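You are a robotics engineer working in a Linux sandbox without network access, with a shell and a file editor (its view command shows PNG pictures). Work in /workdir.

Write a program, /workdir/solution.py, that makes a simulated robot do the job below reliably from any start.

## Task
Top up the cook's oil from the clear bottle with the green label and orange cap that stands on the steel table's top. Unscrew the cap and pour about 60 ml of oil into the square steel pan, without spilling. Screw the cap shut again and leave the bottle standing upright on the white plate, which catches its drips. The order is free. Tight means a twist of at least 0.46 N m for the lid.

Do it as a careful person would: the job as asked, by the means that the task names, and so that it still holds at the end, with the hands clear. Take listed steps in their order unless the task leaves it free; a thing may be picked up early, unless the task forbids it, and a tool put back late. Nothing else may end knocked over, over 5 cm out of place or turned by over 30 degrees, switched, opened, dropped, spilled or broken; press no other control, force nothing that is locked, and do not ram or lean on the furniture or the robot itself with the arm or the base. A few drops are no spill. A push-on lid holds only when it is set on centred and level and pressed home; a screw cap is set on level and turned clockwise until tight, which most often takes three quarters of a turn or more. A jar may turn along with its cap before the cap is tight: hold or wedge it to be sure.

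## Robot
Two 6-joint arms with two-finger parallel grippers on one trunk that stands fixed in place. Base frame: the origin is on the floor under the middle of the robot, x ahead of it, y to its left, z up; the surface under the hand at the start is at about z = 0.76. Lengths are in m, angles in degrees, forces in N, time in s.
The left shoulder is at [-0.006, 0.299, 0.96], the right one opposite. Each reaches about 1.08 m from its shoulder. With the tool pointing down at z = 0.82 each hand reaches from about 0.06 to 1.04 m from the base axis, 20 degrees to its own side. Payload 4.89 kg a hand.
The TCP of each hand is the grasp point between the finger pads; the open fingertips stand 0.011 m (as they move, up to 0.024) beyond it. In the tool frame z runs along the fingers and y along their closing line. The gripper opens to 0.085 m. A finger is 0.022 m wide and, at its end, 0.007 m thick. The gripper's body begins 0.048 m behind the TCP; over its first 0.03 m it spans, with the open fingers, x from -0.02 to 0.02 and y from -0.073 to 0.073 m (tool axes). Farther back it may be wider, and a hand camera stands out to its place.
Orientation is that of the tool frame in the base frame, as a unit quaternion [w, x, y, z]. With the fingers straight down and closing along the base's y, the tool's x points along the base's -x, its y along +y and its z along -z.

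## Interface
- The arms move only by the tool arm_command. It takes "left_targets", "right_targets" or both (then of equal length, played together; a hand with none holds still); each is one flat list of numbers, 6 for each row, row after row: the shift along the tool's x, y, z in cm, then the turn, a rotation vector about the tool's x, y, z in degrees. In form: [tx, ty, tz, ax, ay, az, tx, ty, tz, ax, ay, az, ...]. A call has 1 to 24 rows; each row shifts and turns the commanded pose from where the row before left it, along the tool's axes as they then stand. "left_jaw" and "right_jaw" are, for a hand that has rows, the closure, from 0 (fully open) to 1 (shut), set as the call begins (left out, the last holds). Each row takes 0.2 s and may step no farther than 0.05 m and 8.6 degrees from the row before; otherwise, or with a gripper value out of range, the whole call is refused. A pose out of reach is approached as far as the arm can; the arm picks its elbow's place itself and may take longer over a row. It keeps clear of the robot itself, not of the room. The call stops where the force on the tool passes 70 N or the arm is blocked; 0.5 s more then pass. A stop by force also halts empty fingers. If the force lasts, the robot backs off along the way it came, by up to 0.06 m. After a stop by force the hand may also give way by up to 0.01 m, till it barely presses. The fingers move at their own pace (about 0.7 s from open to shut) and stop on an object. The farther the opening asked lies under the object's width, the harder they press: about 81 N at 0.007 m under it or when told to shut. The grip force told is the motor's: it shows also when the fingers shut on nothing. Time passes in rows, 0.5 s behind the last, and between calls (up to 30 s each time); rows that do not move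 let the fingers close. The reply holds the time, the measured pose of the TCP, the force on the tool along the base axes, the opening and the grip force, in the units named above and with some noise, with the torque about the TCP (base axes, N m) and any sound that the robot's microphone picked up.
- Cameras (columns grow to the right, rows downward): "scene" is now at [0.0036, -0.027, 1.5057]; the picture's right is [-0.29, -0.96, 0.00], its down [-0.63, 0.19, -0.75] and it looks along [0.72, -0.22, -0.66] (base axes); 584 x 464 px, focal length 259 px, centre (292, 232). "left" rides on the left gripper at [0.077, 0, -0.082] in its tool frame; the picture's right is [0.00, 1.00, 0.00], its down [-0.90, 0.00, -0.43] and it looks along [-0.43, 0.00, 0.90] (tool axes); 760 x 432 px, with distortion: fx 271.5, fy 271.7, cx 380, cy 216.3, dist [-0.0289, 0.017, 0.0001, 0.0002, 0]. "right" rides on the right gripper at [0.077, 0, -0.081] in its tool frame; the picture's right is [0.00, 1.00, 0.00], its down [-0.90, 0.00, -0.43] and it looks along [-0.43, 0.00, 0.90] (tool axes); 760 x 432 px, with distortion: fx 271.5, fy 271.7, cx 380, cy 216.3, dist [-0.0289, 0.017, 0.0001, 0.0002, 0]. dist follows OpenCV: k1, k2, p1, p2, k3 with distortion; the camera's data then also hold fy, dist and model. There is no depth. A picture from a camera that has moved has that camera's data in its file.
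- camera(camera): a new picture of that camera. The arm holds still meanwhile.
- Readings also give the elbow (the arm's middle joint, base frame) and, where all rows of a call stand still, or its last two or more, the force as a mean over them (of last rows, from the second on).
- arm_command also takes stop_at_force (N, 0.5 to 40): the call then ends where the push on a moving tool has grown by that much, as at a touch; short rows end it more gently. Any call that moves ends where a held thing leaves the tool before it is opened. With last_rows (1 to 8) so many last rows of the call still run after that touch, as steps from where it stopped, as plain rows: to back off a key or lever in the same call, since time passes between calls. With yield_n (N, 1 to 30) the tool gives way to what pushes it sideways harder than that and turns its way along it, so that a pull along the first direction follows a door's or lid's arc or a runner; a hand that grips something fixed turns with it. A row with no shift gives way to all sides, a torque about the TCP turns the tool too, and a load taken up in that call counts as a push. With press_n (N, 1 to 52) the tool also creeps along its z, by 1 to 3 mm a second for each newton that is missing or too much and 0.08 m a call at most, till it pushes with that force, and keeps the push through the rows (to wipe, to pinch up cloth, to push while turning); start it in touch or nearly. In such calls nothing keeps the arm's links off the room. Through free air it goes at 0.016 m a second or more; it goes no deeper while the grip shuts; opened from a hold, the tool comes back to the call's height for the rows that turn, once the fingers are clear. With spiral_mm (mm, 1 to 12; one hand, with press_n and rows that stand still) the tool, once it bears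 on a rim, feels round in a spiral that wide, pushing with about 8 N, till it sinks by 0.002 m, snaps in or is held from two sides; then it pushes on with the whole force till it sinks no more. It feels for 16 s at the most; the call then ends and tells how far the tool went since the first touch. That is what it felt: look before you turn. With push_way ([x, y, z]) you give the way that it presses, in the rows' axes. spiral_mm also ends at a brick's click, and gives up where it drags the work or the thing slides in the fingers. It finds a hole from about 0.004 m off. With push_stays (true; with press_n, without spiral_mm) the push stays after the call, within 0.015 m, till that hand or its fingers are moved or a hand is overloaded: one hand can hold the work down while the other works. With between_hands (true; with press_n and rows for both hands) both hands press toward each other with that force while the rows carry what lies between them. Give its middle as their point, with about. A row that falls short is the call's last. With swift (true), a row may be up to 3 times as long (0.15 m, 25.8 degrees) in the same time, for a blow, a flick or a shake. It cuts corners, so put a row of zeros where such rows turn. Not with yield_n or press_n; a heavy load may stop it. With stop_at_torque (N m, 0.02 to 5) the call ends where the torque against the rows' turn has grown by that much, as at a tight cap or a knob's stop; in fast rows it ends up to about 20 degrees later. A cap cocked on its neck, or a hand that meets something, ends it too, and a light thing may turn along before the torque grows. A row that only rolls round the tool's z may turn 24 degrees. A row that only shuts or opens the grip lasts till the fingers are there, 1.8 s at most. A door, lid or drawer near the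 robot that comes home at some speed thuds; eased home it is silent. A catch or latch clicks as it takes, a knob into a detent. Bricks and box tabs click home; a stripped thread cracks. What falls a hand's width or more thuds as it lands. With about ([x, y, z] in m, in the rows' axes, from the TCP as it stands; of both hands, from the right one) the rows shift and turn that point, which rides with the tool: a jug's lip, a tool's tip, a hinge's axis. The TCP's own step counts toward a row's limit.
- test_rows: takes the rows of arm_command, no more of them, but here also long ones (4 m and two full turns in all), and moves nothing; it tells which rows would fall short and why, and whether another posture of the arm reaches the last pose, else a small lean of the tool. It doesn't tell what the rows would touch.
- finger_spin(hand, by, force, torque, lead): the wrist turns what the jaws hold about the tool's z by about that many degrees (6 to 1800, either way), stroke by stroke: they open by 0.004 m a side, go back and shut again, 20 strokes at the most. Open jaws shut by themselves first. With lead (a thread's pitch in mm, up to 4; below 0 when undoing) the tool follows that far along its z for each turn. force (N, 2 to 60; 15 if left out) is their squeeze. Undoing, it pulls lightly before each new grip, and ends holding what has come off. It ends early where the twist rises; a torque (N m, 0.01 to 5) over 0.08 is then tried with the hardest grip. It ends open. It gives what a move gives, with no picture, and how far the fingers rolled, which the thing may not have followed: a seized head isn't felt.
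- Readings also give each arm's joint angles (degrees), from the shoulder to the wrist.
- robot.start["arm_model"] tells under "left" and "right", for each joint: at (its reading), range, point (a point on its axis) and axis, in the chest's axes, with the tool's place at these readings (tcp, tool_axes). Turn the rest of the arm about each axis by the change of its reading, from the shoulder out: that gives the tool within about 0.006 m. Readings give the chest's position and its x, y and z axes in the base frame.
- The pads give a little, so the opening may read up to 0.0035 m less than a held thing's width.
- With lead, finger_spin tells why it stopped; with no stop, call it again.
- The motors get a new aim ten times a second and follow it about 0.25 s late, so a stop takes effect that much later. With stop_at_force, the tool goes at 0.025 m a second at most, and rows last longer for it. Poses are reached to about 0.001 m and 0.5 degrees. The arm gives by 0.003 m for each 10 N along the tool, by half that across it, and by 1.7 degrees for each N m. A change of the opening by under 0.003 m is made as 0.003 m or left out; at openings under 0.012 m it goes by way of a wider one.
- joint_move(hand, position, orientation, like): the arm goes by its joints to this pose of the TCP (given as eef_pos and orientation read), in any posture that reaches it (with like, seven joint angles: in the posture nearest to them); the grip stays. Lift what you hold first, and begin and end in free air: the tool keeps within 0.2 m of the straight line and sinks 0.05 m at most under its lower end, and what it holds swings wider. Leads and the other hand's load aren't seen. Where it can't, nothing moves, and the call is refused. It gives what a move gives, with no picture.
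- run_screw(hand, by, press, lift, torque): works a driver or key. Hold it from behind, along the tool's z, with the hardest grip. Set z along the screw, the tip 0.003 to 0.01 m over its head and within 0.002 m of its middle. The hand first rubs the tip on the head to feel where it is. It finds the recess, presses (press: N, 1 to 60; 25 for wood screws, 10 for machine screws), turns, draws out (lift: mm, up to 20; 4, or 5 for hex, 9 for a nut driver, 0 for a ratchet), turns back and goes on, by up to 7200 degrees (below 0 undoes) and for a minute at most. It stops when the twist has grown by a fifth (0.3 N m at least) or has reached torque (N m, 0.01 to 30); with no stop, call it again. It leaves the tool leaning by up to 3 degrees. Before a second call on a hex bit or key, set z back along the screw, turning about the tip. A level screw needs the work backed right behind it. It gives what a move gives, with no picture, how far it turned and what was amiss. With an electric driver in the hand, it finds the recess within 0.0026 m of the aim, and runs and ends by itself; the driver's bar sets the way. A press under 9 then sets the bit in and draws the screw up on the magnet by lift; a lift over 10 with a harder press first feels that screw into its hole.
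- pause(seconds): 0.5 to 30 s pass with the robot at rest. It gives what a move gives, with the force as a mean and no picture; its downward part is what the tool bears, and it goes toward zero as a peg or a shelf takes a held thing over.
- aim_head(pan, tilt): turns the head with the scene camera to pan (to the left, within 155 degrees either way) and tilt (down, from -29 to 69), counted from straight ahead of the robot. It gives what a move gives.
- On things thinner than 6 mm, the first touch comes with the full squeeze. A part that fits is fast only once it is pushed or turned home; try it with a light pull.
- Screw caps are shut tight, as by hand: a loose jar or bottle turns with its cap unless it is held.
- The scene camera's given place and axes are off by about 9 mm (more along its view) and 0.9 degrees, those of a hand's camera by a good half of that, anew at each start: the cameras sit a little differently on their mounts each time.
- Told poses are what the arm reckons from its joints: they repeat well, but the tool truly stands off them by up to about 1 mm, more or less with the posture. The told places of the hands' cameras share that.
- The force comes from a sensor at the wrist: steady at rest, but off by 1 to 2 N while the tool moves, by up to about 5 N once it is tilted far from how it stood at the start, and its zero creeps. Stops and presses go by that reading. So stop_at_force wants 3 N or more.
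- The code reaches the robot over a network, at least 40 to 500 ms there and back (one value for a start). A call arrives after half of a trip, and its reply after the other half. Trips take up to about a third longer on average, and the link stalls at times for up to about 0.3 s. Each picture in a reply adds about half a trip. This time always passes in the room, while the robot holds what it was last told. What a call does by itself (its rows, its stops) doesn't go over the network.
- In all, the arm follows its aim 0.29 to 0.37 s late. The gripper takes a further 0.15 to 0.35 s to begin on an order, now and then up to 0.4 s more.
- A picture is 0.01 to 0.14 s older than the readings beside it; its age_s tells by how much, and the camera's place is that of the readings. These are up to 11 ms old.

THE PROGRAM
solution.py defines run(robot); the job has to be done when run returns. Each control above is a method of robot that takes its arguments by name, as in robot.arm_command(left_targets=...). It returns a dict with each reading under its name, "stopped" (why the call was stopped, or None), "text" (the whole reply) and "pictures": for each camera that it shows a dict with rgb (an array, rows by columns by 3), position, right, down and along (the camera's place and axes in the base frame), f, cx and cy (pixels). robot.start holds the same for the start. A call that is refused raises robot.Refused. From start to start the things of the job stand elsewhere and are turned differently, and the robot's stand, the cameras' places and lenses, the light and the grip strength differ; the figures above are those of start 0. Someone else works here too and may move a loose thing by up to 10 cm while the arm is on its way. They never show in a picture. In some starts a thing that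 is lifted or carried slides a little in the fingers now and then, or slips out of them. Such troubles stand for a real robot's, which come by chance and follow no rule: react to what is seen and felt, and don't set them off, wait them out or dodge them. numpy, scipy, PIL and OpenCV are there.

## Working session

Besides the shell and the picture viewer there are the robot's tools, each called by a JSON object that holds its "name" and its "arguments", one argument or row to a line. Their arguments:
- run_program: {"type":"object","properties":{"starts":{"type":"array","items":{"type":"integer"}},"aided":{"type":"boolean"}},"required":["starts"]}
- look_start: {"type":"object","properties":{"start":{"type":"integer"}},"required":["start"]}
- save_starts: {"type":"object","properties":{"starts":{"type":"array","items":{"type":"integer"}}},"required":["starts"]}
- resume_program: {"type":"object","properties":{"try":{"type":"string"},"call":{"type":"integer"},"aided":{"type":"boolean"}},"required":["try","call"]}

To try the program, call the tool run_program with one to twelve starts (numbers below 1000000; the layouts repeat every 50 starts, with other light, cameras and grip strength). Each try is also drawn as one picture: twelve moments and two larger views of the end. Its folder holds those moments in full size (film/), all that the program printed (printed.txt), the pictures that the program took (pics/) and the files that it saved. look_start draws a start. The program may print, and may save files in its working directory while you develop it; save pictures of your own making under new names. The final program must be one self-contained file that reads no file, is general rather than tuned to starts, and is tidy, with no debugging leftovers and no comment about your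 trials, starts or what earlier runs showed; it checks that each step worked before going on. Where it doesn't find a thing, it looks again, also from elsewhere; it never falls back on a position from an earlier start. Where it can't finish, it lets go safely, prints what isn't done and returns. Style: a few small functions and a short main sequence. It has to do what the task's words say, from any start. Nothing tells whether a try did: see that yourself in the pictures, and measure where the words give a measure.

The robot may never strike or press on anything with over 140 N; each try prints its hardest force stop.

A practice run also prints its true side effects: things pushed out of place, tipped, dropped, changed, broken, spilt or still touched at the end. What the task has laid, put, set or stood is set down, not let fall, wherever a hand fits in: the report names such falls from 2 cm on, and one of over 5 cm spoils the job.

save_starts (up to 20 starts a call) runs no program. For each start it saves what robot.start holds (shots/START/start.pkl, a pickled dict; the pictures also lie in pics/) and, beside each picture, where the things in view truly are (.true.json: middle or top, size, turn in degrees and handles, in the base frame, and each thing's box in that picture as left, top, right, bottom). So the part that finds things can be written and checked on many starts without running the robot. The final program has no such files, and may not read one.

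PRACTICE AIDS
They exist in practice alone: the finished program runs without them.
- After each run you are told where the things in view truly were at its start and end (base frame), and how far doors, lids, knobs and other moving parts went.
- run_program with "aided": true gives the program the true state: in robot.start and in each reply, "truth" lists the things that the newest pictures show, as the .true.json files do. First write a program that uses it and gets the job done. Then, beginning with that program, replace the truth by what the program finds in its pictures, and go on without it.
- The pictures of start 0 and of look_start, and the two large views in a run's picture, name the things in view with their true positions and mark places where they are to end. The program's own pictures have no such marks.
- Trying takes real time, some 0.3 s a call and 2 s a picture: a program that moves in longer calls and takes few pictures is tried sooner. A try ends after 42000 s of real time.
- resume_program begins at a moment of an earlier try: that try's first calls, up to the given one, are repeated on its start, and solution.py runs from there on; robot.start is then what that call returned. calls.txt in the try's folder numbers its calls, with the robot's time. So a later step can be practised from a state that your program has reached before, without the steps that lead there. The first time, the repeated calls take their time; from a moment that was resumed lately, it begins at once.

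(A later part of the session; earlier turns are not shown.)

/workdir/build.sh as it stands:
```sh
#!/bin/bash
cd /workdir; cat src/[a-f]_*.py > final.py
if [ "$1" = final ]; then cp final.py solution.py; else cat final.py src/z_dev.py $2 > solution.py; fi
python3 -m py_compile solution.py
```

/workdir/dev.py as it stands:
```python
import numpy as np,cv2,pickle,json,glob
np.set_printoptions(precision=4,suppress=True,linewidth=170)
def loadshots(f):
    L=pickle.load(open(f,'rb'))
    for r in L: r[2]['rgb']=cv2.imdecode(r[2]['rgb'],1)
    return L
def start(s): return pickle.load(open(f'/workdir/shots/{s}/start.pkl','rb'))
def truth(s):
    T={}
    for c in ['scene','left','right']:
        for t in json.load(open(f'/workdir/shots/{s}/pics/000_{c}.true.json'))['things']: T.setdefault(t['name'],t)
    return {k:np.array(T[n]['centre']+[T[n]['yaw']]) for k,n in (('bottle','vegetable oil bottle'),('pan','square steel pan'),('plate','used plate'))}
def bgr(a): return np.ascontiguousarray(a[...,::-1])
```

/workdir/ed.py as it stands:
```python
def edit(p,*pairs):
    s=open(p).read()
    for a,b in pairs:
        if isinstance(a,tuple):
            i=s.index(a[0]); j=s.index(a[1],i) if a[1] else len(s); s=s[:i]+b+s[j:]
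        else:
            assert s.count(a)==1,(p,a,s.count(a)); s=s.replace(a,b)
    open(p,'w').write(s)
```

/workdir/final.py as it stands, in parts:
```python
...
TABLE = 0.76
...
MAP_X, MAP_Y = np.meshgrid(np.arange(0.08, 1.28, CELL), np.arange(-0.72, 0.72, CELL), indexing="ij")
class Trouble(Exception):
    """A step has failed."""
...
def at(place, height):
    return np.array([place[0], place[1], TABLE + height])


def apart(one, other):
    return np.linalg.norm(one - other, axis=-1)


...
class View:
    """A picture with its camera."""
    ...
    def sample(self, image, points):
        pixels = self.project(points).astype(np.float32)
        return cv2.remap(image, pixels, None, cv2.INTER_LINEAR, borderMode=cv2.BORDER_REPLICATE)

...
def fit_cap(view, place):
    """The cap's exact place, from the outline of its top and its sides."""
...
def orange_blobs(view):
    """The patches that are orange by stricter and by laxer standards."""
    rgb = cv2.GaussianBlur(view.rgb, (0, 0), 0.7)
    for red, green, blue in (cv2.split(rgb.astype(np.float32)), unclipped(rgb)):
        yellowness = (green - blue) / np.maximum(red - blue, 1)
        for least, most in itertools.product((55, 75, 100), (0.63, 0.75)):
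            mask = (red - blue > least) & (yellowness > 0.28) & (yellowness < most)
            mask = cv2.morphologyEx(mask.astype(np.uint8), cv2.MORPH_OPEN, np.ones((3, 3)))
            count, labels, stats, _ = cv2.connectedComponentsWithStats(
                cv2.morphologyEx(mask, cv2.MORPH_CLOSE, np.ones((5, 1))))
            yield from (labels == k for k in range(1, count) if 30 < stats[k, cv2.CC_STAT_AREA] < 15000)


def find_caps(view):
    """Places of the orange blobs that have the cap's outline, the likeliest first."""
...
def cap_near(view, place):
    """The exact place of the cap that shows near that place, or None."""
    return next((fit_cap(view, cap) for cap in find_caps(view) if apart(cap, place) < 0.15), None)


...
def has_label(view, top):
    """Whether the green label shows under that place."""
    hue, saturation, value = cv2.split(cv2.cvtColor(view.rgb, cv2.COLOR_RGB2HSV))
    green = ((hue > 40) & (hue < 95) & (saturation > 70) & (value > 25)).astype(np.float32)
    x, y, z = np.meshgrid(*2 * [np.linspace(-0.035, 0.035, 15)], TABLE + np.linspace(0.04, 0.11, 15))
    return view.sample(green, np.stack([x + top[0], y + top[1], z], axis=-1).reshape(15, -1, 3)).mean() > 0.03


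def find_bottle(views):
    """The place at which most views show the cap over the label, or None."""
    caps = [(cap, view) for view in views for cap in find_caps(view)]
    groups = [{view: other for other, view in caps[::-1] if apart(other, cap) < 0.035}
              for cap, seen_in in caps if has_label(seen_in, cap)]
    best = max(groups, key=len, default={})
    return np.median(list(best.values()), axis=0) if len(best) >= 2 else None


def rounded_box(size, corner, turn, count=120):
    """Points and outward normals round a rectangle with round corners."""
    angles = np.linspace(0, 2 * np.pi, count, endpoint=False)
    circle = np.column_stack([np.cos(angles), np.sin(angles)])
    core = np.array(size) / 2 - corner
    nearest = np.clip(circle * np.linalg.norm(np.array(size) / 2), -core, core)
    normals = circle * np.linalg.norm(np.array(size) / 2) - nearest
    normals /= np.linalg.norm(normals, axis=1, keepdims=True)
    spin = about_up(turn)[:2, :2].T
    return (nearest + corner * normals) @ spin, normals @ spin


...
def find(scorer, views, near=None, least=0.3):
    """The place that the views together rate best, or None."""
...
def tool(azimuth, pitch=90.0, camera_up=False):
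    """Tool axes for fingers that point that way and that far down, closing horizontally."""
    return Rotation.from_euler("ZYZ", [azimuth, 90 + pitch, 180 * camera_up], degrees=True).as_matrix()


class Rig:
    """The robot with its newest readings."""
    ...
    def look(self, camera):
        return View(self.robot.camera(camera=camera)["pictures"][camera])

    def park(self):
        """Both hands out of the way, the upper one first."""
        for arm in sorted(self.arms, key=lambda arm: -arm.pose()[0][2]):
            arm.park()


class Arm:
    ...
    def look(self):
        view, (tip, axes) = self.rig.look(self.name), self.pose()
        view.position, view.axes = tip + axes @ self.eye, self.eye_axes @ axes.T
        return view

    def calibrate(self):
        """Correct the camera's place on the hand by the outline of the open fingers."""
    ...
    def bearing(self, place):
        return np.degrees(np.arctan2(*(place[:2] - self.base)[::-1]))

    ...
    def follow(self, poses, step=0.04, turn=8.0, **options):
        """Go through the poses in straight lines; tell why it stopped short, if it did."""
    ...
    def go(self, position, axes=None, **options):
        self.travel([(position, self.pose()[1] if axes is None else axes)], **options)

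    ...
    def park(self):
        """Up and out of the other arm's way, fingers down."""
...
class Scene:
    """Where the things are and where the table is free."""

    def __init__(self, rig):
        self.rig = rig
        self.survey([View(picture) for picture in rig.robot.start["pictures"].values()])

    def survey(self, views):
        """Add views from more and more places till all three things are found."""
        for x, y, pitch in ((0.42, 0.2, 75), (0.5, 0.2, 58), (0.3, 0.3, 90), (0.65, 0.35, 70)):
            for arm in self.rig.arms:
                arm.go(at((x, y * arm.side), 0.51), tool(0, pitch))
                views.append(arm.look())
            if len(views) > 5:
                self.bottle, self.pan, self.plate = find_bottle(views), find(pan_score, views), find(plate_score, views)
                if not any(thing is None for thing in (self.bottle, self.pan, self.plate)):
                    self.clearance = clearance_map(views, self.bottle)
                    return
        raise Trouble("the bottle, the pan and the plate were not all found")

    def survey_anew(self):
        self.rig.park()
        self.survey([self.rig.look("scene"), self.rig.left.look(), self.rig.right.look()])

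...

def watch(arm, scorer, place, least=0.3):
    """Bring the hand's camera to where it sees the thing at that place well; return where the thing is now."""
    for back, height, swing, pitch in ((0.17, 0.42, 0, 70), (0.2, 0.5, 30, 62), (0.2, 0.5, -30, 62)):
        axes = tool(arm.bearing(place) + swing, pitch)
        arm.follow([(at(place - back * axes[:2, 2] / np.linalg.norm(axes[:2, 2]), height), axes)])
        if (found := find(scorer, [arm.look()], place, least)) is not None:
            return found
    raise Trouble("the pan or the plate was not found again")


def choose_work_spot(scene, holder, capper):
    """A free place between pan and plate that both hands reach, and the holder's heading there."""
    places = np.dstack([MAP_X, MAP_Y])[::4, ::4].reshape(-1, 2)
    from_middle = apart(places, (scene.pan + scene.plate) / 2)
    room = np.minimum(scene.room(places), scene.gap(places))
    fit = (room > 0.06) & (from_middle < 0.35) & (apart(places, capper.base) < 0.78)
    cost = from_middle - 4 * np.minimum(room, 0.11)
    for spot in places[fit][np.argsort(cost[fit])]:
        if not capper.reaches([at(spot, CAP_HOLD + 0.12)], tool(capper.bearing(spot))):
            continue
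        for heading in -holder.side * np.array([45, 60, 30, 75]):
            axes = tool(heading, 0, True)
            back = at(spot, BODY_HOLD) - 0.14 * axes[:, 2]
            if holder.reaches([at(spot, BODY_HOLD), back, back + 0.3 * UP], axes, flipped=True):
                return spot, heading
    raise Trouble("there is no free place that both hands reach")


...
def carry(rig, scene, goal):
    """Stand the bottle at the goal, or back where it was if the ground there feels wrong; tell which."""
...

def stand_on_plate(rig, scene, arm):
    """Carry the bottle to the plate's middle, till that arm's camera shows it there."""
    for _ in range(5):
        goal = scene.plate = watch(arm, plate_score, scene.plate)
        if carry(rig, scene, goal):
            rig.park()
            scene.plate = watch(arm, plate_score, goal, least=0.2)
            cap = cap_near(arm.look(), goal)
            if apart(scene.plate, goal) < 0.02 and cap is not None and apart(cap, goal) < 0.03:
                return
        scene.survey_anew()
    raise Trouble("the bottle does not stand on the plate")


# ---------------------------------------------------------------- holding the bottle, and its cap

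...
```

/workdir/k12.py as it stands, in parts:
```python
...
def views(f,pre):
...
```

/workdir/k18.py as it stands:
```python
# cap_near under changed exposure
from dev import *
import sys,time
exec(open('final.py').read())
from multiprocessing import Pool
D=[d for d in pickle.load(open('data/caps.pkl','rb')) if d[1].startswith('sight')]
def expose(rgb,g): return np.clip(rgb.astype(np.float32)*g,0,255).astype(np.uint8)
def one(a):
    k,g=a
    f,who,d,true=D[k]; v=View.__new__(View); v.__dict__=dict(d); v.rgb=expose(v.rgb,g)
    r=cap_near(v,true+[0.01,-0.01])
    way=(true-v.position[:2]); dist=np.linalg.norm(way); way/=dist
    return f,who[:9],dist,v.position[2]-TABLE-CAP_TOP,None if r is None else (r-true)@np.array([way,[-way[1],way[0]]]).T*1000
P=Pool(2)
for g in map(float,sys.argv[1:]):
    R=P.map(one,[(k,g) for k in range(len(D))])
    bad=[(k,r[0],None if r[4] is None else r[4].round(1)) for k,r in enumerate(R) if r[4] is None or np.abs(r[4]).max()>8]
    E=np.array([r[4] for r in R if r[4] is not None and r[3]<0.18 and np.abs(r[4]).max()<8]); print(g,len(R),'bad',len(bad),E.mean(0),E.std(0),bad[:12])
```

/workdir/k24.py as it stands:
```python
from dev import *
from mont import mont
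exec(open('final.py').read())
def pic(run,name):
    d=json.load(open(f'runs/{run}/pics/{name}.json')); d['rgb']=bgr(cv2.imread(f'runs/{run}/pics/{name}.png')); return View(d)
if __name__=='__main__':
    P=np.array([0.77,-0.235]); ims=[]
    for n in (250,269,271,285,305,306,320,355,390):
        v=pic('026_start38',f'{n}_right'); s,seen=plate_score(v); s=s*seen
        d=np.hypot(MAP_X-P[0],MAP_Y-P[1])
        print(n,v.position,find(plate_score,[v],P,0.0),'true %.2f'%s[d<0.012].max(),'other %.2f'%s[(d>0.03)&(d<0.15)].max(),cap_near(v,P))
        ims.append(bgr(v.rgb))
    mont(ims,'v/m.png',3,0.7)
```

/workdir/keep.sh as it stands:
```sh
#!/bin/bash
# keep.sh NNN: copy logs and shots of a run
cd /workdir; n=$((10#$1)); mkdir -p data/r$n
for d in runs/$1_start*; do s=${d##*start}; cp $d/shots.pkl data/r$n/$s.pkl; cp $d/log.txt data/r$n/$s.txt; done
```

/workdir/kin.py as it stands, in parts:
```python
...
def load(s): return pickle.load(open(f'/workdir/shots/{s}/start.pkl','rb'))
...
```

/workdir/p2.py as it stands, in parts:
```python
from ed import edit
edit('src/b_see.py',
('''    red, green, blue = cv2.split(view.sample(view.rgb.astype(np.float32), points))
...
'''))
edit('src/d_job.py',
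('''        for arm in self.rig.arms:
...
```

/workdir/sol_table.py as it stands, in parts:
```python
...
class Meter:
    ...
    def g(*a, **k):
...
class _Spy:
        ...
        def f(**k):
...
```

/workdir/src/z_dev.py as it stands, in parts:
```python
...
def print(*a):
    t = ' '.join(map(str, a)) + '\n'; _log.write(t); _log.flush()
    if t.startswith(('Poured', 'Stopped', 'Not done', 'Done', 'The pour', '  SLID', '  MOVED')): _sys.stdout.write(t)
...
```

View /workdir/v/m.png

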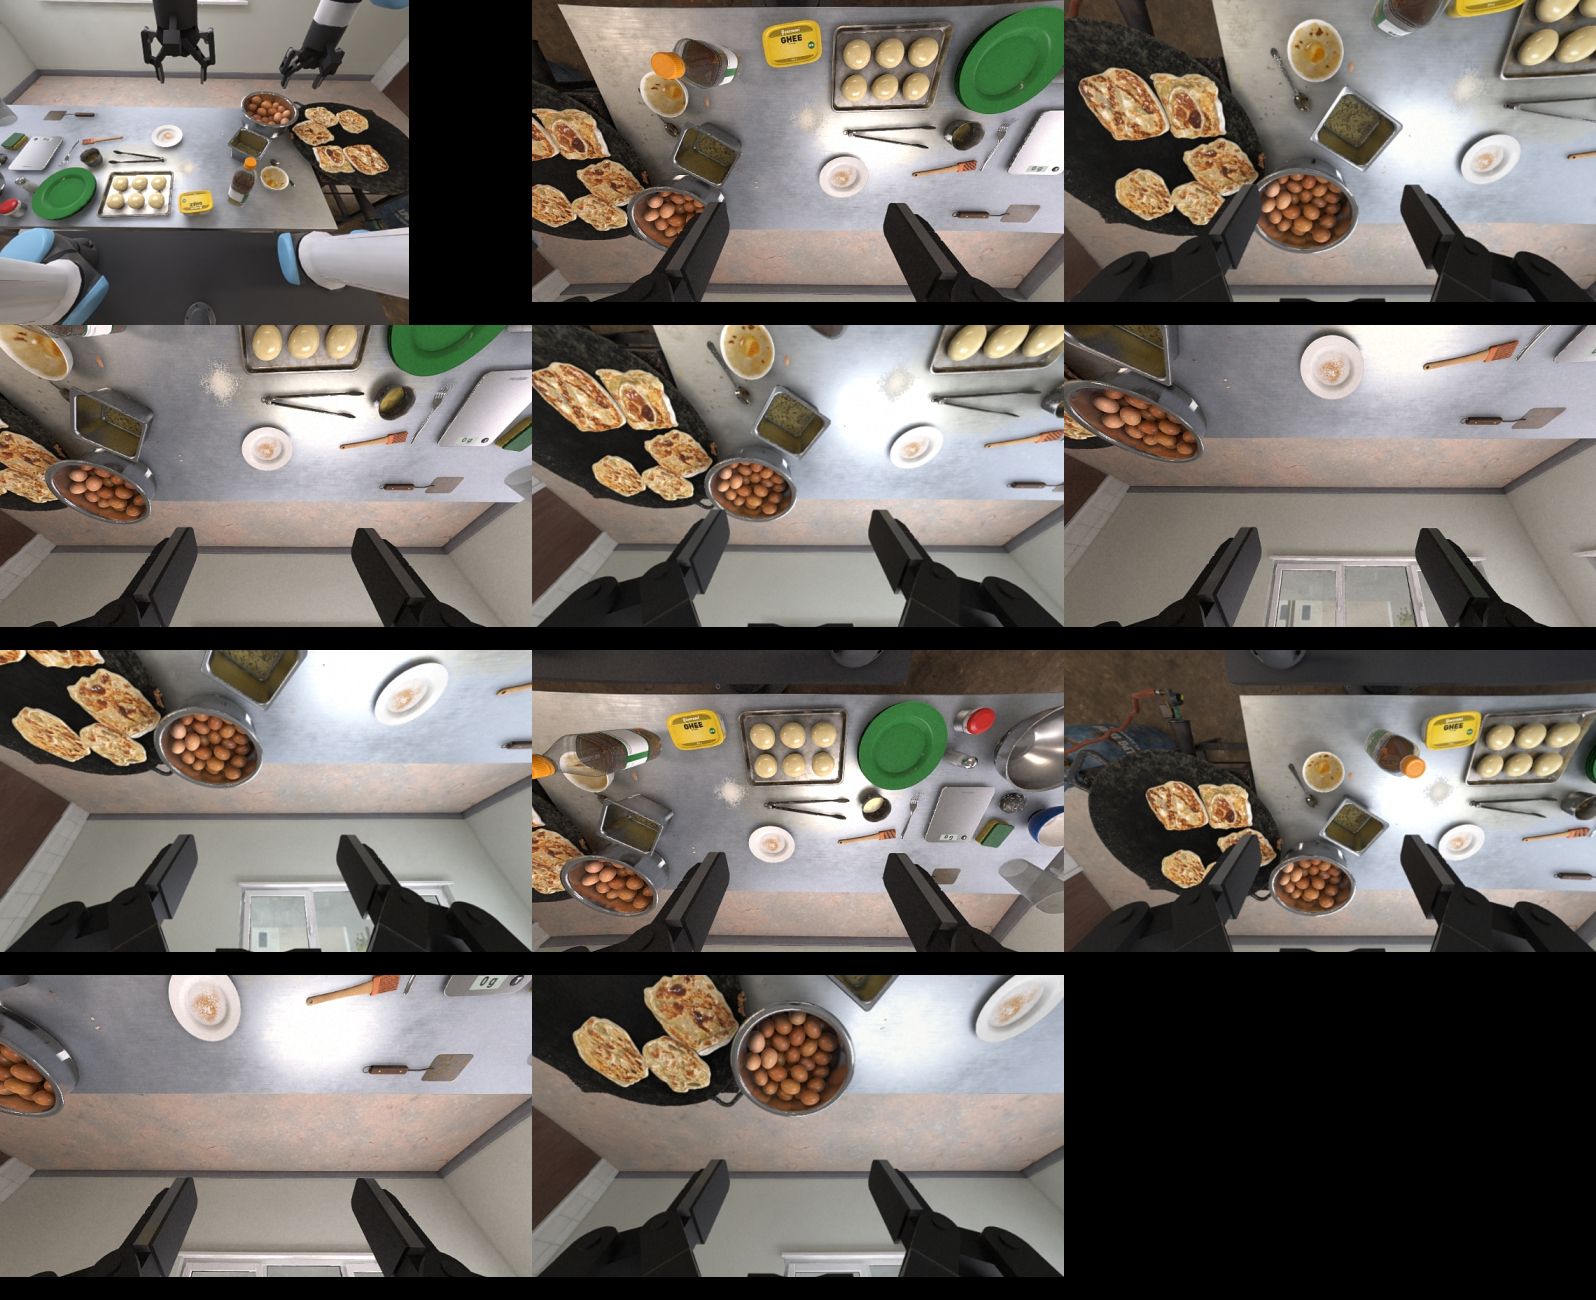

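```bash
cd /workdir && python - <<'E'
from dev import *
for s in range(30):
    try:
        T=truth(s)
        if T['bottle'][0]<0.7: print(s,T['bottle'],T['pan'][:2],T['plate'][:2])
    except KeyError as e: print(s,'not in view',e)
E
cat > x_survey.py <<'E'

def _real_run(robot):
    rig = Rig(robot); T = {}
    def note():
        for t in rig.robot.now.get('truth', []): T[t['name']] = np.array(t['centre'][:2])
        for s in _shots:
            for t in s[3]: T[t['name']] = np.array(t['centre'][:2])
    note()
    for arm in rig.arms: arm.calibrate()
    def survey_all():
        rig.park(); rig.look('scene'); rig.left.look(); rig.right.look()
        for x, y, pitch in ((0.42, 0.2, 75), (0.5, 0.2, 58), (0.33, 0.17, 90), (0.42, 0.25, 110), (0.3, 0.35, 70), (0.65, 0.35, 70)):
            for arm in rig.arms:
                arm.go(at((x, y * arm.side), 0.51), tool(0, pitch)); arm.look()
    survey_all(); note(); rig.park()
    def watch_all(arm, place):
        for back, height, swing, pitch in ((0.17, 0.42, 0, 70), (0.2, 0.5, 30, 62), (0.2, 0.5, -30, 62)):
            axes = tool(arm.bearing(place) + swing, pitch)
            arm.follow([(at(place - back * axes[:2, 2] / np.linalg.norm(axes[:2, 2]), height), axes)]); arm.look()
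        arm.park()
    plate, pan = T['used plate'], T['square steel pan']
    holder, capper = (rig.right, rig.left) if plate[1] < pan[1] else (rig.left, rig.right)
    watch_all(holder, plate); watch_all(capper, pan)
E
./build.sh dev x_survey.py
```

```text
5 [  0.456  -0.199   0.896 -32.   ] [ 0.71  -0.276] [0.831 0.243]
8 [ 0.267 -0.137  0.896 91.   ] [ 0.56  -0.226] [0.645 0.185]
18 [  0.345  -0.088   0.896 139.   ] [ 0.61  -0.176] [0.73  0.162]
```

{"name": "run_program", "arguments": {
  "starts": [84,134,184,155,205,158,208,168,218,88,82,87],
  "aided": true
}}

```text
start 84: the program ran to its end; ended at 61 s after 57 calls; force stops 0; side effects: none; picture: runs/027_start84/film.png
truly, at the start (base frame, m): vegetable oil bottle middle [0.316, -0.154, 0.896], turned -26.0 degrees; square steel pan middle [0.56, -0.226, 0.81], turned 56.0 degrees; used plate middle [0.676, 0.196, 0.77], turned 98.0 degrees; lid middle [0.316, -0.154, 1.027], turned -26.0 degrees; egg middle [0.744, -0.456, 0.823], turned -25.0 degrees; fried dough scrap middle [0.666, -0.481, 0.798], turned 90.0 degrees; egg middle [0.79, -0.47, 0.838], turned 148.0 degrees; egg middle [0.692, -0.351, 0.789], turned 20.0 degrees; egg middle [0.79, -0.429, 0.822], turned -87.0 degrees; egg middle [0.712, -0.39, 0.785], turned -46.0 degrees; egg middle [0.721, -0.432, 0.791], turned 129.0 degrees; steel basin middle [0.797, -0.361, 0.822], turned 90.0 degrees; egg middle [0.722, -0.31, 0.785], turned -61.0 degrees; egg middle [0.742, -0.351, 0.785], turned -116.0 degrees; egg middle [0.757, -0.399, 0.786], turned 150.0 degrees; lid middle [0.275, 0.025, 0.818], turned 98.0 degrees
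truly, at the end (base frame, m): vegetable oil bottle middle [0.316, -0.154, 0.896], turned -26.0 degrees; square steel pan middle [0.56, -0.226, 0.81], turned 56.0 degrees; used plate middle [0.676, 0.196, 0.77], turned 98.0 degrees; lid middle [0.316, -0.154, 1.027], turned -26.0 degrees

start 134: the program ran to its end; ended at 76 s after 57 calls; force stops 0; side effects: none; picture: runs/027_start134/film.png
truly, at the start (base frame, m): vegetable oil bottle middle [0.316, -0.154, 0.896], turned -26.0 degrees; square steel pan middle [0.56, -0.226, 0.81], turned 56.0 degrees; used plate middle [0.676, 0.196, 0.77], turned 98.0 degrees; lid middle [0.316, -0.154, 1.027], turned -26.0 degrees; lid middle [0.275, 0.025, 0.818], turned 98.0 degrees; tub of ghee middle [0.275, 0.025, 0.79], turned 98.0 degrees
truly, at the end (base frame, m): vegetable oil bottle middle [0.316, -0.154, 0.896], turned -26.0 degrees; square steel pan middle [0.56, -0.226, 0.81], turned 56.0 degrees; used plate middle [0.676, 0.196, 0.77], turned 98.0 degrees; lid middle [0.316, -0.154, 1.027], turned -26.0 degrees

start 184: the program ran to its end; ended at 73 s after 57 calls; force stops 0; side effects: none; picture: runs/027_start184/film.png
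truly, at the start (base frame, m): vegetable oil bottle middle [0.316, -0.154, 0.896], turned -26.0 degrees; square steel pan middle [0.56, -0.226, 0.81], turned 56.0 degrees; used plate middle [0.676, 0.196, 0.77], turned 98.0 degrees; lid middle [0.316, -0.154, 1.027], turned -26.0 degrees; lid middle [0.275, 0.025, 0.818], turned 98.0 degrees
truly, at the end (base frame, m): vegetable oil bottle middle [0.316, -0.154, 0.896], turned -26.0 degrees; square steel pan middle [0.56, -0.226, 0.81], turned 56.0 degrees; used plate middle [0.676, 0.196, 0.77], turned 98.0 degrees; lid middle [0.316, -0.154, 1.027], turned -26.0 degrees

start 155: the program ran to its end; ended at 72 s after 57 calls; force stops 0; side effects: none; picture: runs/027_start155/film.png
truly, at the start (base frame, m): vegetable oil bottle middle [0.456, -0.199, 0.896], turned -32.0 degrees; square steel pan middle [0.71, -0.276, 0.81], turned 56.0 degrees; used plate middle [0.831, 0.243, 0.77], turned 19.0 degrees; lid middle [0.456, -0.199, 1.027], turned -32.0 degrees; small white bowl middle [0.54, -0.369, 0.791], turned 90.0 degrees; lid middle [0.425, -0.025, 0.818], turned 98.0 degrees; steel spoon middle [0.605, -0.438, 0.767], turned 27.0 degrees; eggshell chip middle [0.57, -0.284, 0.762], turned 90.0 degrees; tub of ghee middle [0.425, -0.025, 0.79], turned 98.0 degrees
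truly, at the end (base frame, m): vegetable oil bottle middle [0.456, -0.199, 0.896], turned -32.0 degrees; square steel pan middle [0.71, -0.276, 0.81], turned 56.0 degrees; used plate middle [0.831, 0.243, 0.77], turned 19.0 degrees; lid middle [0.456, -0.199, 1.027], turned -32.0 degrees

start 205: the program ran to its end; ended at 56 s after 57 calls; force stops 0; side effects: none; picture: runs/027_start205/film.png
truly, at the start (base frame, m): vegetable oil bottle middle [0.456, -0.199, 0.896], turned -32.0 degrees; square steel pan middle [0.71, -0.276, 0.81], turned 56.0 degrees; used plate middle [0.831, 0.243, 0.77], turned 19.0 degrees; lid middle [0.456, -0.199, 1.027], turned -32.0 degrees; lid middle [0.425, -0.025, 0.818], turned 98.0 degrees; small white bowl middle [0.54, -0.369, 0.791], turned 90.0 degrees; tub of ghee middle [0.425, -0.025, 0.79], turned 98.0 degrees; dough ball middle [0.445, 0.142, 0.781]
truly, at the end (base frame, m): vegetable oil bottle middle [0.456, -0.199, 0.896], turned -32.0 degrees; square steel pan middle [0.71, -0.276, 0.81], turned 56.0 degrees; used plate middle [0.831, 0.243, 0.77], turned 19.0 degrees; lid middle [0.456, -0.199, 1.027], turned -32.0 degrees

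start 158: the program ran to its end; ended at 74 s after 57 calls; force stops 0; side effects: none; picture: runs/027_start158/film.png
truly, at the start (base frame, m): vegetable oil bottle middle [0.267, -0.137, 0.896], turned 91.0 degrees; square steel pan middle [0.56, -0.226, 0.81], turned 56.0 degrees; used plate middle [0.645, 0.185, 0.77], turned -84.0 degrees; lid middle [0.267, -0.137, 1.027], turned 91.0 degrees; small white bowl middle [0.39, -0.319, 0.791], turned 90.0 degrees; egg middle [0.692, -0.351, 0.789], turned 20.0 degrees; steel spoon middle [0.455, -0.388, 0.767], turned 27.0 degrees; fried dough scrap middle [0.666, -0.481, 0.798], turned 90.0 degrees; egg middle [0.744, -0.456, 0.823], turned -25.0 degrees; egg middle [0.712, -0.39, 0.785], turned -46.0 degrees; lid middle [0.275, 0.025, 0.818], turned 98.0 degrees; egg middle [0.722, -0.31, 0.785], turned -61.0 degrees; dough ball middle [0.379, 0.195, 0.781]; egg middle [0.721, -0.432, 0.791], turned 129.0 degrees; egg middle [0.79, -0.47, 0.838], turned 148.0 degrees; egg middle [0.742, -0.351, 0.785], turned -116.0 degrees
truly, at the end (base frame, m): vegetable oil bottle middle [0.267, -0.137, 0.896], turned 91.0 degrees; square steel pan middle [0.56, -0.226, 0.81], turned 56.0 degrees; used plate middle [0.645, 0.185, 0.77], turned -84.0 degrees; lid middle [0.267, -0.137, 1.027], turned 91.0 degrees

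start 208: the program ran to its end; ended at 56 s after 57 calls; force stops 0; side effects: none; picture: runs/027_start208/film.png
truly, at the start (base frame, m): vegetable oil bottle middle [0.267, -0.137, 0.896], turned 91.0 degrees; square steel pan middle [0.56, -0.226, 0.81], turned 56.0 degrees; used plate middle [0.645, 0.185, 0.77], turned -84.0 degrees; lid middle [0.267, -0.137, 1.027], turned 91.0 degrees; dough ball middle [0.379, 0.195, 0.781]; lid middle [0.275, 0.025, 0.818], turned 98.0 degrees; dough ball middle [0.376, 0.28, 0.781]; dough ball middle [0.295, 0.191, 0.781]
truly, at the end (base frame, m): vegetable oil bottle middle [0.267, -0.137, 0.896], turned 91.0 degrees; square steel pan middle [0.56, -0.226, 0.81], turned 56.0 degrees; used plate middle [0.645, 0.185, 0.77], turned -84.0 degrees; lid middle [0.267, -0.137, 1.027], turned 91.0 degrees

start 168: the program ran to its end; ended at 85 s after 61 calls; force stops 0; side effects: none; picture: runs/027_start168/film.png
truly, at the start (base frame, m): vegetable oil bottle middle [0.345, -0.088, 0.896], turned 139.0 degrees; square steel pan middle [0.61, -0.176, 0.81], turned 56.0 degrees; used plate middle [0.73, 0.162, 0.77], turned 179.0 degrees; lid middle [0.345, -0.088, 1.027], turned 139.0 degrees; small white bowl middle [0.44, -0.269, 0.791], turned 90.0 degrees; lid middle [0.325, 0.075, 0.818], turned 98.0 degrees; steel spoon middle [0.504, -0.338, 0.767], turned 27.0 degrees; eggshell chip middle [0.47, -0.184, 0.762], turned 90.0 degrees
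truly, at the end (base frame, m): vegetable oil bottle middle [0.345, -0.088, 0.896], turned 139.0 degrees; square steel pan middle [0.61, -0.176, 0.81], turned 56.0 degrees; used plate middle [0.73, 0.162, 0.77], turned 179.0 degrees; lid middle [0.345, -0.088, 1.027], turned 139.0 degrees

start 218: the program ran to its end; ended at 83 s after 57 calls; force stops 0; side effects: none; picture: runs/027_start218/film.png
truly, at the start (base frame, m): vegetable oil bottle middle [0.345, -0.088, 0.896], turned 139.0 degrees; square steel pan middle [0.61, -0.176, 0.81], turned 56.0 degrees; used plate middle [0.73, 0.162, 0.77], turned 179.0 degrees; lid middle [0.345, -0.088, 1.027], turned 139.0 degrees; dough ball middle [0.429, 0.245, 0.781]; lid middle [0.325, 0.075, 0.818], turned 98.0 degrees
truly, at the end (base frame, m): vegetable oil bottle middle [0.345, -0.088, 0.896], turned 139.0 degrees; square steel pan middle [0.61, -0.176, 0.81], turned 56.0 degrees; used plate middle [0.73, 0.162, 0.77], turned 179.0 degrees; lid middle [0.345, -0.088, 1.027], turned 139.0 degrees

start 88: the program ran to its end; ended at 68 s after 57 calls; force stops 0; side effects: none; picture: runs/027_start88/film.png
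truly, at the start (base frame, m): vegetable oil bottle middle [0.941, -0.225, 0.896], turned -95.0 degrees; square steel pan middle [0.89, 0.126, 0.81], turned -124.0 degrees; used plate middle [0.77, -0.235, 0.77], turned 85.0 degrees; egg middle [0.554, 0.212, 0.856], turned 1.0 degrees; egg middle [0.583, 0.271, 0.84], turned -20.0 degrees; egg middle [0.574, 0.193, 0.82], turned -7.0 degrees; egg middle [0.549, 0.238, 0.817], turned 36.0 degrees; egg middle [0.612, 0.244, 0.82], turned 135.0 degrees; egg middle [0.549, 0.29, 0.823], turned -55.0 degrees; egg middle [0.572, 0.333, 0.826], turned 90.0 degrees; egg middle [0.615, 0.309, 0.82], turned -18.0 degrees; steel basin middle [0.653, 0.261, 0.822], turned -90.0 degrees; egg middle [0.602, 0.181, 0.785], turned -166.0 degrees; egg middle [0.581, 0.228, 0.785], turned 104.0 degrees; egg middle [0.608, 0.359, 0.827], turned 163.0 degrees; egg middle [0.56, 0.269, 0.785], turned -13.0 degrees
truly, at the end (base frame, m): vegetable oil bottle middle [0.941, -0.225, 0.896], turned -95.0 degrees; square steel pan middle [0.89, 0.126, 0.81], turned -124.0 degrees; used plate middle [0.77, -0.235, 0.77], turned 85.0 degrees; egg middle [0.554, 0.212, 0.856], turned 1.0 degrees; egg middle [0.583, 0.271, 0.84], turned -20.0 degrees; egg middle [0.549, 0.29, 0.823], turned -55.0 degrees

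start 82: the program ran to its end; ended at 65 s after 57 calls; force stops 0; side effects: none; picture: runs/027_start82/film.png
truly, at the start (base frame, m): vegetable oil bottle middle [1.024, 0.036, 0.896], turned 63.0 degrees; square steel pan middle [0.79, 0.076, 0.81], turned -124.0 degrees; used plate middle [0.681, -0.316, 0.77], turned 144.0 degrees; egg middle [0.454, 0.162, 0.856], turned 1.0 degrees; egg middle [0.483, 0.221, 0.84], turned -20.0 degrees; egg middle [0.56, 0.32, 0.838], turned -32.0 degrees; egg middle [0.472, 0.283, 0.826], turned 90.0 degrees; egg middle [0.515, 0.259, 0.82], turned -18.0 degrees; egg middle [0.508, 0.309, 0.827], turned 163.0 degrees; egg middle [0.512, 0.194, 0.82], turned 135.0 degrees; egg middle [0.449, 0.24, 0.823], turned -55.0 degrees; egg middle [0.561, 0.279, 0.822], turned 93.0 degrees; steel basin middle [0.554, 0.211, 0.822], turned -90.0 degrees; egg middle [0.449, 0.188, 0.817], turned 36.0 degrees; egg middle [0.474, 0.143, 0.82], turned -7.0 degrees; egg middle [0.606, 0.306, 0.823], turned 155.0 degrees
truly, at the end (base frame, m): vegetable oil bottle middle [1.024, 0.036, 0.896], turned 63.0 degrees; square steel pan middle [0.79, 0.076, 0.81], turned -124.0 degrees; used plate middle [0.681, -0.316, 0.77], turned 144.0 degrees; egg middle [0.454, 0.162, 0.856], turned 1.0 degrees; egg middle [0.483, 0.221, 0.84], turned -20.0 degrees; egg middle [0.472, 0.283, 0.826], turned 90.0 degrees; egg middle [0.56, 0.32, 0.838], turned -32.0 degrees; egg middle [0.508, 0.309, 0.827], turned 163.0 degrees; egg middle [0.449, 0.24, 0.823], turned -55.0 degrees; egg middle [0.515, 0.259, 0.82], turned -18.0 degrees

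start 87: the program ran to its end; ended at 59 s after 57 calls; force stops 0; side effects: none; picture: runs/027_start87/film.png
truly, at the start (base frame, m): vegetable oil bottle middle [0.857, 0.169, 0.896], turned -90.0 degrees; square steel pan middle [0.64, 0.226, 0.81], turned -124.0 degrees; used plate middle [0.515, -0.195, 0.77], turned 111.0 degrees; egg middle [0.304, 0.312, 0.856], turned 1.0 degrees; egg middle [0.333, 0.371, 0.84], turned -20.0 degrees
truly, at the end (base frame, m): vegetable oil bottle middle [0.857, 0.169, 0.896], turned -90.0 degrees; square steel pan middle [0.64, 0.226, 0.81], turned -124.0 degrees; used plate middle [0.515, -0.195, 0.77], turned 111.0 degrees; egg middle [0.304, 0.312, 0.856], turned 1.0 degrees; egg middle [0.333, 0.371, 0.84], turned -20.0 degrees; egg middle [0.362, 0.344, 0.82], turned 135.0 degrees
```

```bash
cd /workdir; ./keep.sh 027; cat > k26.py <<'E'
from k12 import *
import glob,sys
from multiprocessing import Pool
def green_share(view, top):
    hue, saturation, value = cv2.split(cv2.cvtColor(view.rgb, cv2.COLOR_RGB2HSV))
    green = ((hue > 40) & (hue < 95) & (saturation > 70) & (value > 25)).astype(np.float32)
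    x, y, z = np.meshgrid(*2 * [np.linspace(-0.035, 0.035, 15)], TABLE + np.linspace(0.04, 0.11, 15))
    return view.sample(green, np.stack([x + top[0], y + top[1], z], axis=-1).reshape(15, -1, 3)).mean()
def sviews(f):
    L=loadshots(f'data/{f}.pkl'); cal={x[5]:v for v,t,a,x in views(f,'survey_all')}
    T={q['name']:np.array(q['centre'][:2]) for x in L for q in x[3]}
    return [cal.get(x[5]) or View(x[2]) for x in L if x[0].startswith('survey_all')],T
def job(f):
    V,T=sviews(f); B=T['vegetable oil bottle']; o=''; false=[]
    for i,v in enumerate(V):
        C=find_caps(v); c=[p for p in C if apart(p,B)<0.035]
        o+=(' %2.0f/%3.0f'%(apart(c[0],B)*1000,1000*green_share(v,B)) if c else '  -/%3.0f'%(1000*green_share(v,B)))+(' |' if i%2==0 and i else '')
        false+=[(p,i) for p in C if apart(p,B)>0.06]
    G=[({i for q,i in false if apart(p,q)<0.035},p,i) for p,i in false]; G=sorted(G,key=lambda g:-len(g[0]))[:1]
    return f'{f:8}'+o+'  F '+' '.join(f'{sorted(g[0])} {g[1].round(2)} {max(green_share(V[i],g[1]) for i in g[0]):.3f}' for g in G)
if __name__=='__main__':
    print('\n'.join(Pool(2).map(job,[f[5:-4] for f in sorted(glob.glob('data/r27/*.pkl'))])))
E
python k26.py
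```

```text
r27/134  11/ 26  -/206  2/  0 |  -/ 45  -/  0 |  -/  0  -/  0 |  3/ 90  1/  0 |  3/151  3/  0 |  -/162  5/ 80 |  -/  0  -/  0 |  F [12] [ 0.39 -0.54] 0.000
r27/155   4/ 87  -/116  4/  0 |  8/ 60  2/  0 |  -/  0  -/  0 |  2/ 16  2/  3 |  5/ 98  2/  0 |  -/ 42  7/174 |  -/  0  -/  0 |  F [0] [ 0.46 -0.5 ] 0.000
r27/158   6/ 22  -/186  -/ 41 |  -/  0  -/  0 |  -/  0  -/  0 |  4/ 48  3/  0 |  3/147  2/  9 |  -/ 86  6/  0 |  -/  0  -/  0 |  F 
r27/168  15/  0  -/245  0/  0 |  -/142  3/  0 |  -/  0  -/  0 | 10/ 58  1/  0 |  4/186  2/  0 |  -/203  5/100 |  -/  0  -/  0 |  F [1, 3, 7, 9, 11] [0.35 0.32] 0.000
r27/184  14/ 22  -/178  5/  0 |  -/ 14  -/  0 |  -/  0  -/  0 |  4/ 74  1/  0 |  7/130  3/  0 |  -/150  3/ 44 |  -/  0  -/  0 |  F [1, 3, 7, 9] [0.33 0.29] 0.000
r27/205  15/108  -/143  4/  0 |  7/ 82  3/  0 |  -/  0  -/  0 |  0/ 23  4/  0 |  4/112  1/  0 |  -/ 74 10/183 |  -/  0  -/  0 |  F [10] [ 0.68 -0.46] 0.000
r27/208  14/ 52  -/183  -/ 21 |  -/  0  -/  0 |  -/  0  -/  0 |  4/ 52  4/  0 |  5/141  4/  0 |  -/ 80  6/  0 |  -/  0  -/  0 |  F [2, 4, 8, 10] [0.36 0.08] 0.000
r27/218  12/  0  -/286  2/  0 |  2/242  3/  0 |  -/  0  -/  0 |  4/ 88  1/  0 |  4/213  3/  0 |  -/260  7/126 |  -/  0  -/  0 |  F [1, 3, 7, 9] [0.35 0.24] 0.000
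r27/82    -/ 86  -/211  -/  1 | 11/158  6/ 75 | 17/164  4/ 62 |  -/162  -/ 89 |  -/  0  -/  0 |  -/  0  -/  0 |  6/187  7/ 12 |  F [1, 9] [0.43 0.2 ] 0.000
r27/84   29/ 41  -/178  3/  0 |  -/ 69  -/  0 |  -/  0  -/  0 |  5/ 73  2/  0 |  5/121  2/  0 |  -/132  5/ 62 |  -/  0  -/  0 |  F [1, 3] [0.38 0.24] 0.000
r27/87   12/404  4/434  -/407 |  6/484 11/451 |  4/476 10/428 |  4/529  -/  0 |  -/447  -/  0 | 12/545 15/427 |  2/274  8/315 |  F [0] [ 0.35 -0.13] 0.000
r27/88    -/461  -/417  6/504 |  -/403  5/560 | 16/410  6/546 |  -/  0  -/566 |  -/  0  -/691 | 33/467  8/562 |  9/341  1/391 |  F [0] [0.45 0.56] 0.000
```

```bash
cd /workdir && cat > k27.py <<'E'
from k12 import *
import glob,sys
from multiprocessing import Pool
def job(f):
    out=[]; L=views(f,''); T={q['name']:np.array(q['centre'][:2]) for v,t,a,x in L for q in x[3]}
    W=[v for v,t,a,x in L if x[0].startswith('watch_all')]
    if W: items=[('plate',i,v) for i,v in enumerate(W[:3])]+[('pan',i,v) for i,v in enumerate(W[3:])]
    else:
        items=[('plate',0,v) for v,t,a,x in L if x[0].startswith('watch<stand')][:1]+[('pan',0,v) for v,t,a,x in L if x[0].startswith('watch<pour')][:1]
        items+=[('stays',0,v) for v,t,a,x in L if x[0].startswith('pan_stays')][1:5:2]
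    for kind,i,v in items:
        P=T['used plate' if kind=='plate' else 'square steel pan']; s,seen=(plate_score if kind=='plate' else pan_score)(v); s=s*seen; d=np.hypot(MAP_X-P[0],MAP_Y-P[1])
        out.append((kind,i,f,float(s[d<0.015].max()),float(s[(d>0.03)&(d<0.2)].max())))
    return out
F=[f[5:-4] for f in sorted(glob.glob("data/r1[3489]/*.pkl")+glob.glob("data/r2[0147]/*.pkl"))]
R=sum(Pool(2).map(job,F),[])
for kind,i in (('plate',0),('plate',1),('plate',2),('pan',0),('pan',1),('pan',2),('stays',0)):
    K=[r for r in R if r[:2]==(kind,i)]
    print(kind,i,len(K),'true',[(r[2],round(r[3],2),round(r[4],2)) for r in sorted(K,key=lambda r:r[3])[:4]],'false',[round(r[4],2) for r in sorted(K,key=lambda r:-r[4])[:5]])
E
python k27.py
```

```text
plate 0 56 true [('r27/155', 0.7, 0.3), ('r13/5', 0.78, 0.33), ('r27/205', 0.8, 0.33), ('r19/75', 0.81, 0.23)] false [0.41, 0.4, 0.4, 0.39, 0.39]
plate 1 12 true [('r27/155', 0.32, 0.22), ('r27/205', 0.73, 0.3), ('r27/168', 0.74, 0.36), ('r27/158', 0.75, 0.26)] false [0.41, 0.39, 0.39, 0.36, 0.32]
plate 2 12 true [('r27/155', 0.85, 0.34), ('r27/88', 0.88, 0.34), ('r27/87', 0.88, 0.35), ('r27/205', 0.92, 0.33)] false [0.39, 0.37, 0.35, 0.35, 0.34]
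pan 0 58 true [('r24/101', 0.8, 0.47), ('r18/76', 0.81, 0.46), ('r14/69', 0.81, 0.46), ('r27/88', 0.81, 0.48)] false [0.52, 0.52, 0.51, 0.51, 0.5]
pan 1 12 true [('r27/158', 0.67, 0.54), ('r27/208', 0.68, 0.59), ('r27/184', 0.68, 0.53), ('r27/168', 0.68, 0.57)] false [0.59, 0.57, 0.55, 0.55, 0.54]
pan 2 12 true [('r27/87', 0.83, 0.51), ('r27/82', 0.84, 0.49), ('r27/88', 0.84, 0.49), ('r27/155', 0.85, 0.5)] false [0.56, 0.53, 0.52, 0.52, 0.51]
stays 0 90 true [('r24/103', 0.81, 0.46), ('r21/113', 0.81, 0.47), ('r21/113', 0.81, 0.46), ('r14/65', 0.81, 0.45)] false [0.53, 0.52, 0.52, 0.52, 0.51]
```

```bash
cd /workdir && cp -r src old/src_v6 && cat > p3.py <<'E'
from ed import edit
edit('src/b_see.py',
('''    """The patches that are orange by stricter and by laxer standards."""
    rgb = cv2.GaussianBlur(view.rgb, (0, 0), 0.7)
''','''    """The patches that are orange by stricter and by laxer standards, and vividly so in a part."""
    rgb = cv2.GaussianBlur(view.rgb, (0, 0), 0.7)
    vivid = rgb[..., 2] < 0.42 * rgb[..., 0]
'''),
('''            yield from (labels == k for k in range(1, count) if 30 < stats[k, cv2.CC_STAT_AREA] < 15000)
''','''            blobs = (labels == k for k in range(1, count) if 30 < stats[k, cv2.CC_STAT_AREA] < 15000)
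            yield from (blob for blob in blobs if vivid[blob].mean() > 0.08)
'''),
('''    return next((fit_cap(view, cap) for cap in find_caps(view) if apart(cap, place) < 0.15), None)
''','''    caps = sorted(find_caps(view), key=lambda cap: apart(cap, place) > 0.04)
    return next((fit_cap(view, cap) for cap in caps if apart(cap, place) < 0.15), None)
'''),
(('def find_bottle(views):','def rounded_box('),'''def find_bottle(views):
    """The place at which most views show the cap, and some the label under it; or None."""
    caps = [(cap, view) for view in views for cap in find_caps(view)]
    groups = [{view: other for other, view in caps[::-1] if apart(other, cap) < 0.035} for cap, _ in caps]
    for group in sorted(groups, key=len, reverse=True):
        place = np.median(list(group.values()), axis=0)
        if len(group) >= 2 and sum(has_label(view, place) for view in views) >= 2:
            return place
    return None


'''))
edit('src/d_job.py',
('''        for x, y, pitch in ((0.42, 0.2, 75), (0.5, 0.2, 58), (0.3, 0.3, 90), (0.65, 0.35, 70)):
''','''        for x, y, pitch in self.LOOKOUTS:
'''),
('''            if len(views) > 5:
''','''            if len(views) > 7:
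'''),
('''    """Where the things are and where the table is free."""

''','''    """Where the things are and where the table is free."""

    LOOKOUTS = ((0.33, 0.17, 90), (0.42, 0.2, 75), (0.5, 0.2, 58), (0.42, 0.25, 110), (0.3, 0.35, 70), (0.65, 0.35, 70))

'''),
(('def watch(','def choose_work_spot('),'''def watch(arm, scorer, place):
    """Bring the hand's camera to where it sees the thing at that place well; return where the thing is now."""
    for back, height, swing, pitch in ((0.17, 0.42, 0, 70), (0.2, 0.5, 30, 62), (0.2, 0.5, -30, 62), (0.1, 0.45, 0, 80)):
        axes = tool(arm.bearing(place) + swing, pitch)
        arm.follow([(at(place - back * axes[:2, 2] / np.linalg.norm(axes[:2, 2]), height), axes)])
        if (found := find(scorer, [arm.look()], place, least=0.55)) is not None:
            return found
    raise Trouble("the pan or the plate was not found again")


'''),
(('def stand_on_plate(','# ---------------------------------------------------------------- holding the bottle'),'''def stands_at(rig, place):
    """Whether a hand's camera shows the cap at its full height over that place."""
    caps = (cap_near(arm.look(), place) for arm in rig.arms)
    return any(cap is not None and apart(cap, place) < 0.025 for cap in caps)


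def stand_on_plate(rig, scene, arm):
    """Carry the bottle to the plate's middle, till the plate's floor is felt under it and it stays upright."""
    for _ in range(5):
        scene.plate = watch(arm, plate_score, scene.plate)
        if carry(rig, scene, scene.plate) and stands_at(rig, scene.plate):
            return
        scene.survey_anew()
    raise Trouble("the bottle does not stand on the plate")


'''))
E
python p3.py && ./build.sh dev && awk 'length>120' final.py; python k18.py 1 1.2 0.75; cat > k28.py <<'E'
from k26 import *
from k24 import pic
import os
_fc=find_caps
def expose(v,g):
    w=View.__new__(View); w.__dict__=dict(v.__dict__); w.rgb=np.clip(v.rgb.astype(np.float32)*g,0,255).astype(np.uint8); return w
def sets():
    for f in sorted(glob.glob('data/r27/*.pkl')): yield ('a',f[5:-4])
    for k in range(len(D)): yield ('b',k)
    yield ('c',0)
D=pickle.load(open('data/surveys.pkl','rb'))
def job(a):
    global find_caps
    if a[0]=='a': V,T=sviews(a[1]); V=V[:9]; B=T['vegetable oil bottle']; name=a[1]
    elif a[0]=='b':
        name,G,B=D[a[1]]; V=[]
        for d in G: v=View.__new__(View); v.__dict__=dict(d); V.append(v)
    else: name='34'; B=np.array([0.316,-0.154]); V=[pic('026_start34',n) for n in ['000_scene','000_left','000_right','016_left','018_right','020_left','023_right','025_left','028_right']]
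    out=[]
    for g in (1,0.8,1.2):
        W=[expose(v,g) for v in V]; C={w:_fc(w) for w in W}
        find_bottle.__globals__['find_caps']=lambda v:C[v]; r=find_bottle(W)
        find_bottle.__globals__['find_caps']=lambda v:[p for p in C[v] if apart(p,B)>0.07]; fp=find_bottle(W)
        out.append((None if r is None else round(apart(r,B)*1000),fp))
    return name,len(V),out
R=Pool(2).map(job,list(sets()))
print(len(R)); 
for r in R:
    if any(e is None or e>25 or fp is not None for e,fp in r[2]): print(r)
E
python k28.py
```

```text
    for back, height, swing, pitch in ((0.17, 0.42, 0, 70), (0.2, 0.5, 30, 62), (0.2, 0.5, -30, 62), (0.1, 0.45, 0, 80)):
1.0 183 bad 1 [-0.166   0.1729] [1.7543 0.8181] [(43, 'r14/64', array([11.4,  1.4]))]
1.2 183 bad 2 [-0.1466  0.1561] [1.7687 0.8352] [(43, 'r14/64', array([10. ,  1.1])), (158, 'r20/55', None)]
0.75 183 bad 4 [-0.1995  0.1748] [1.6956 0.8064] [(43, 'r14/64', array([11.9,  1.5])), (156, 'r20/55', None), (157, 'r20/55', None), (158, 'r20/55', None)]
79
('r13/5', 4, [(None, None), (None, None), (None, None)])
('r14/58', 6, [(None, None), (None, None), (None, None)])
('r14/68', 4, [(None, None), (None, None), (None, None)])
('r19/58', 6, [(None, None), (None, None), (None, None)])
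('r20/55', 4, [(None, None), (None, None), (None, None)])
('r20/68', 4, [(None, None), (None, None), (None, None)])
```

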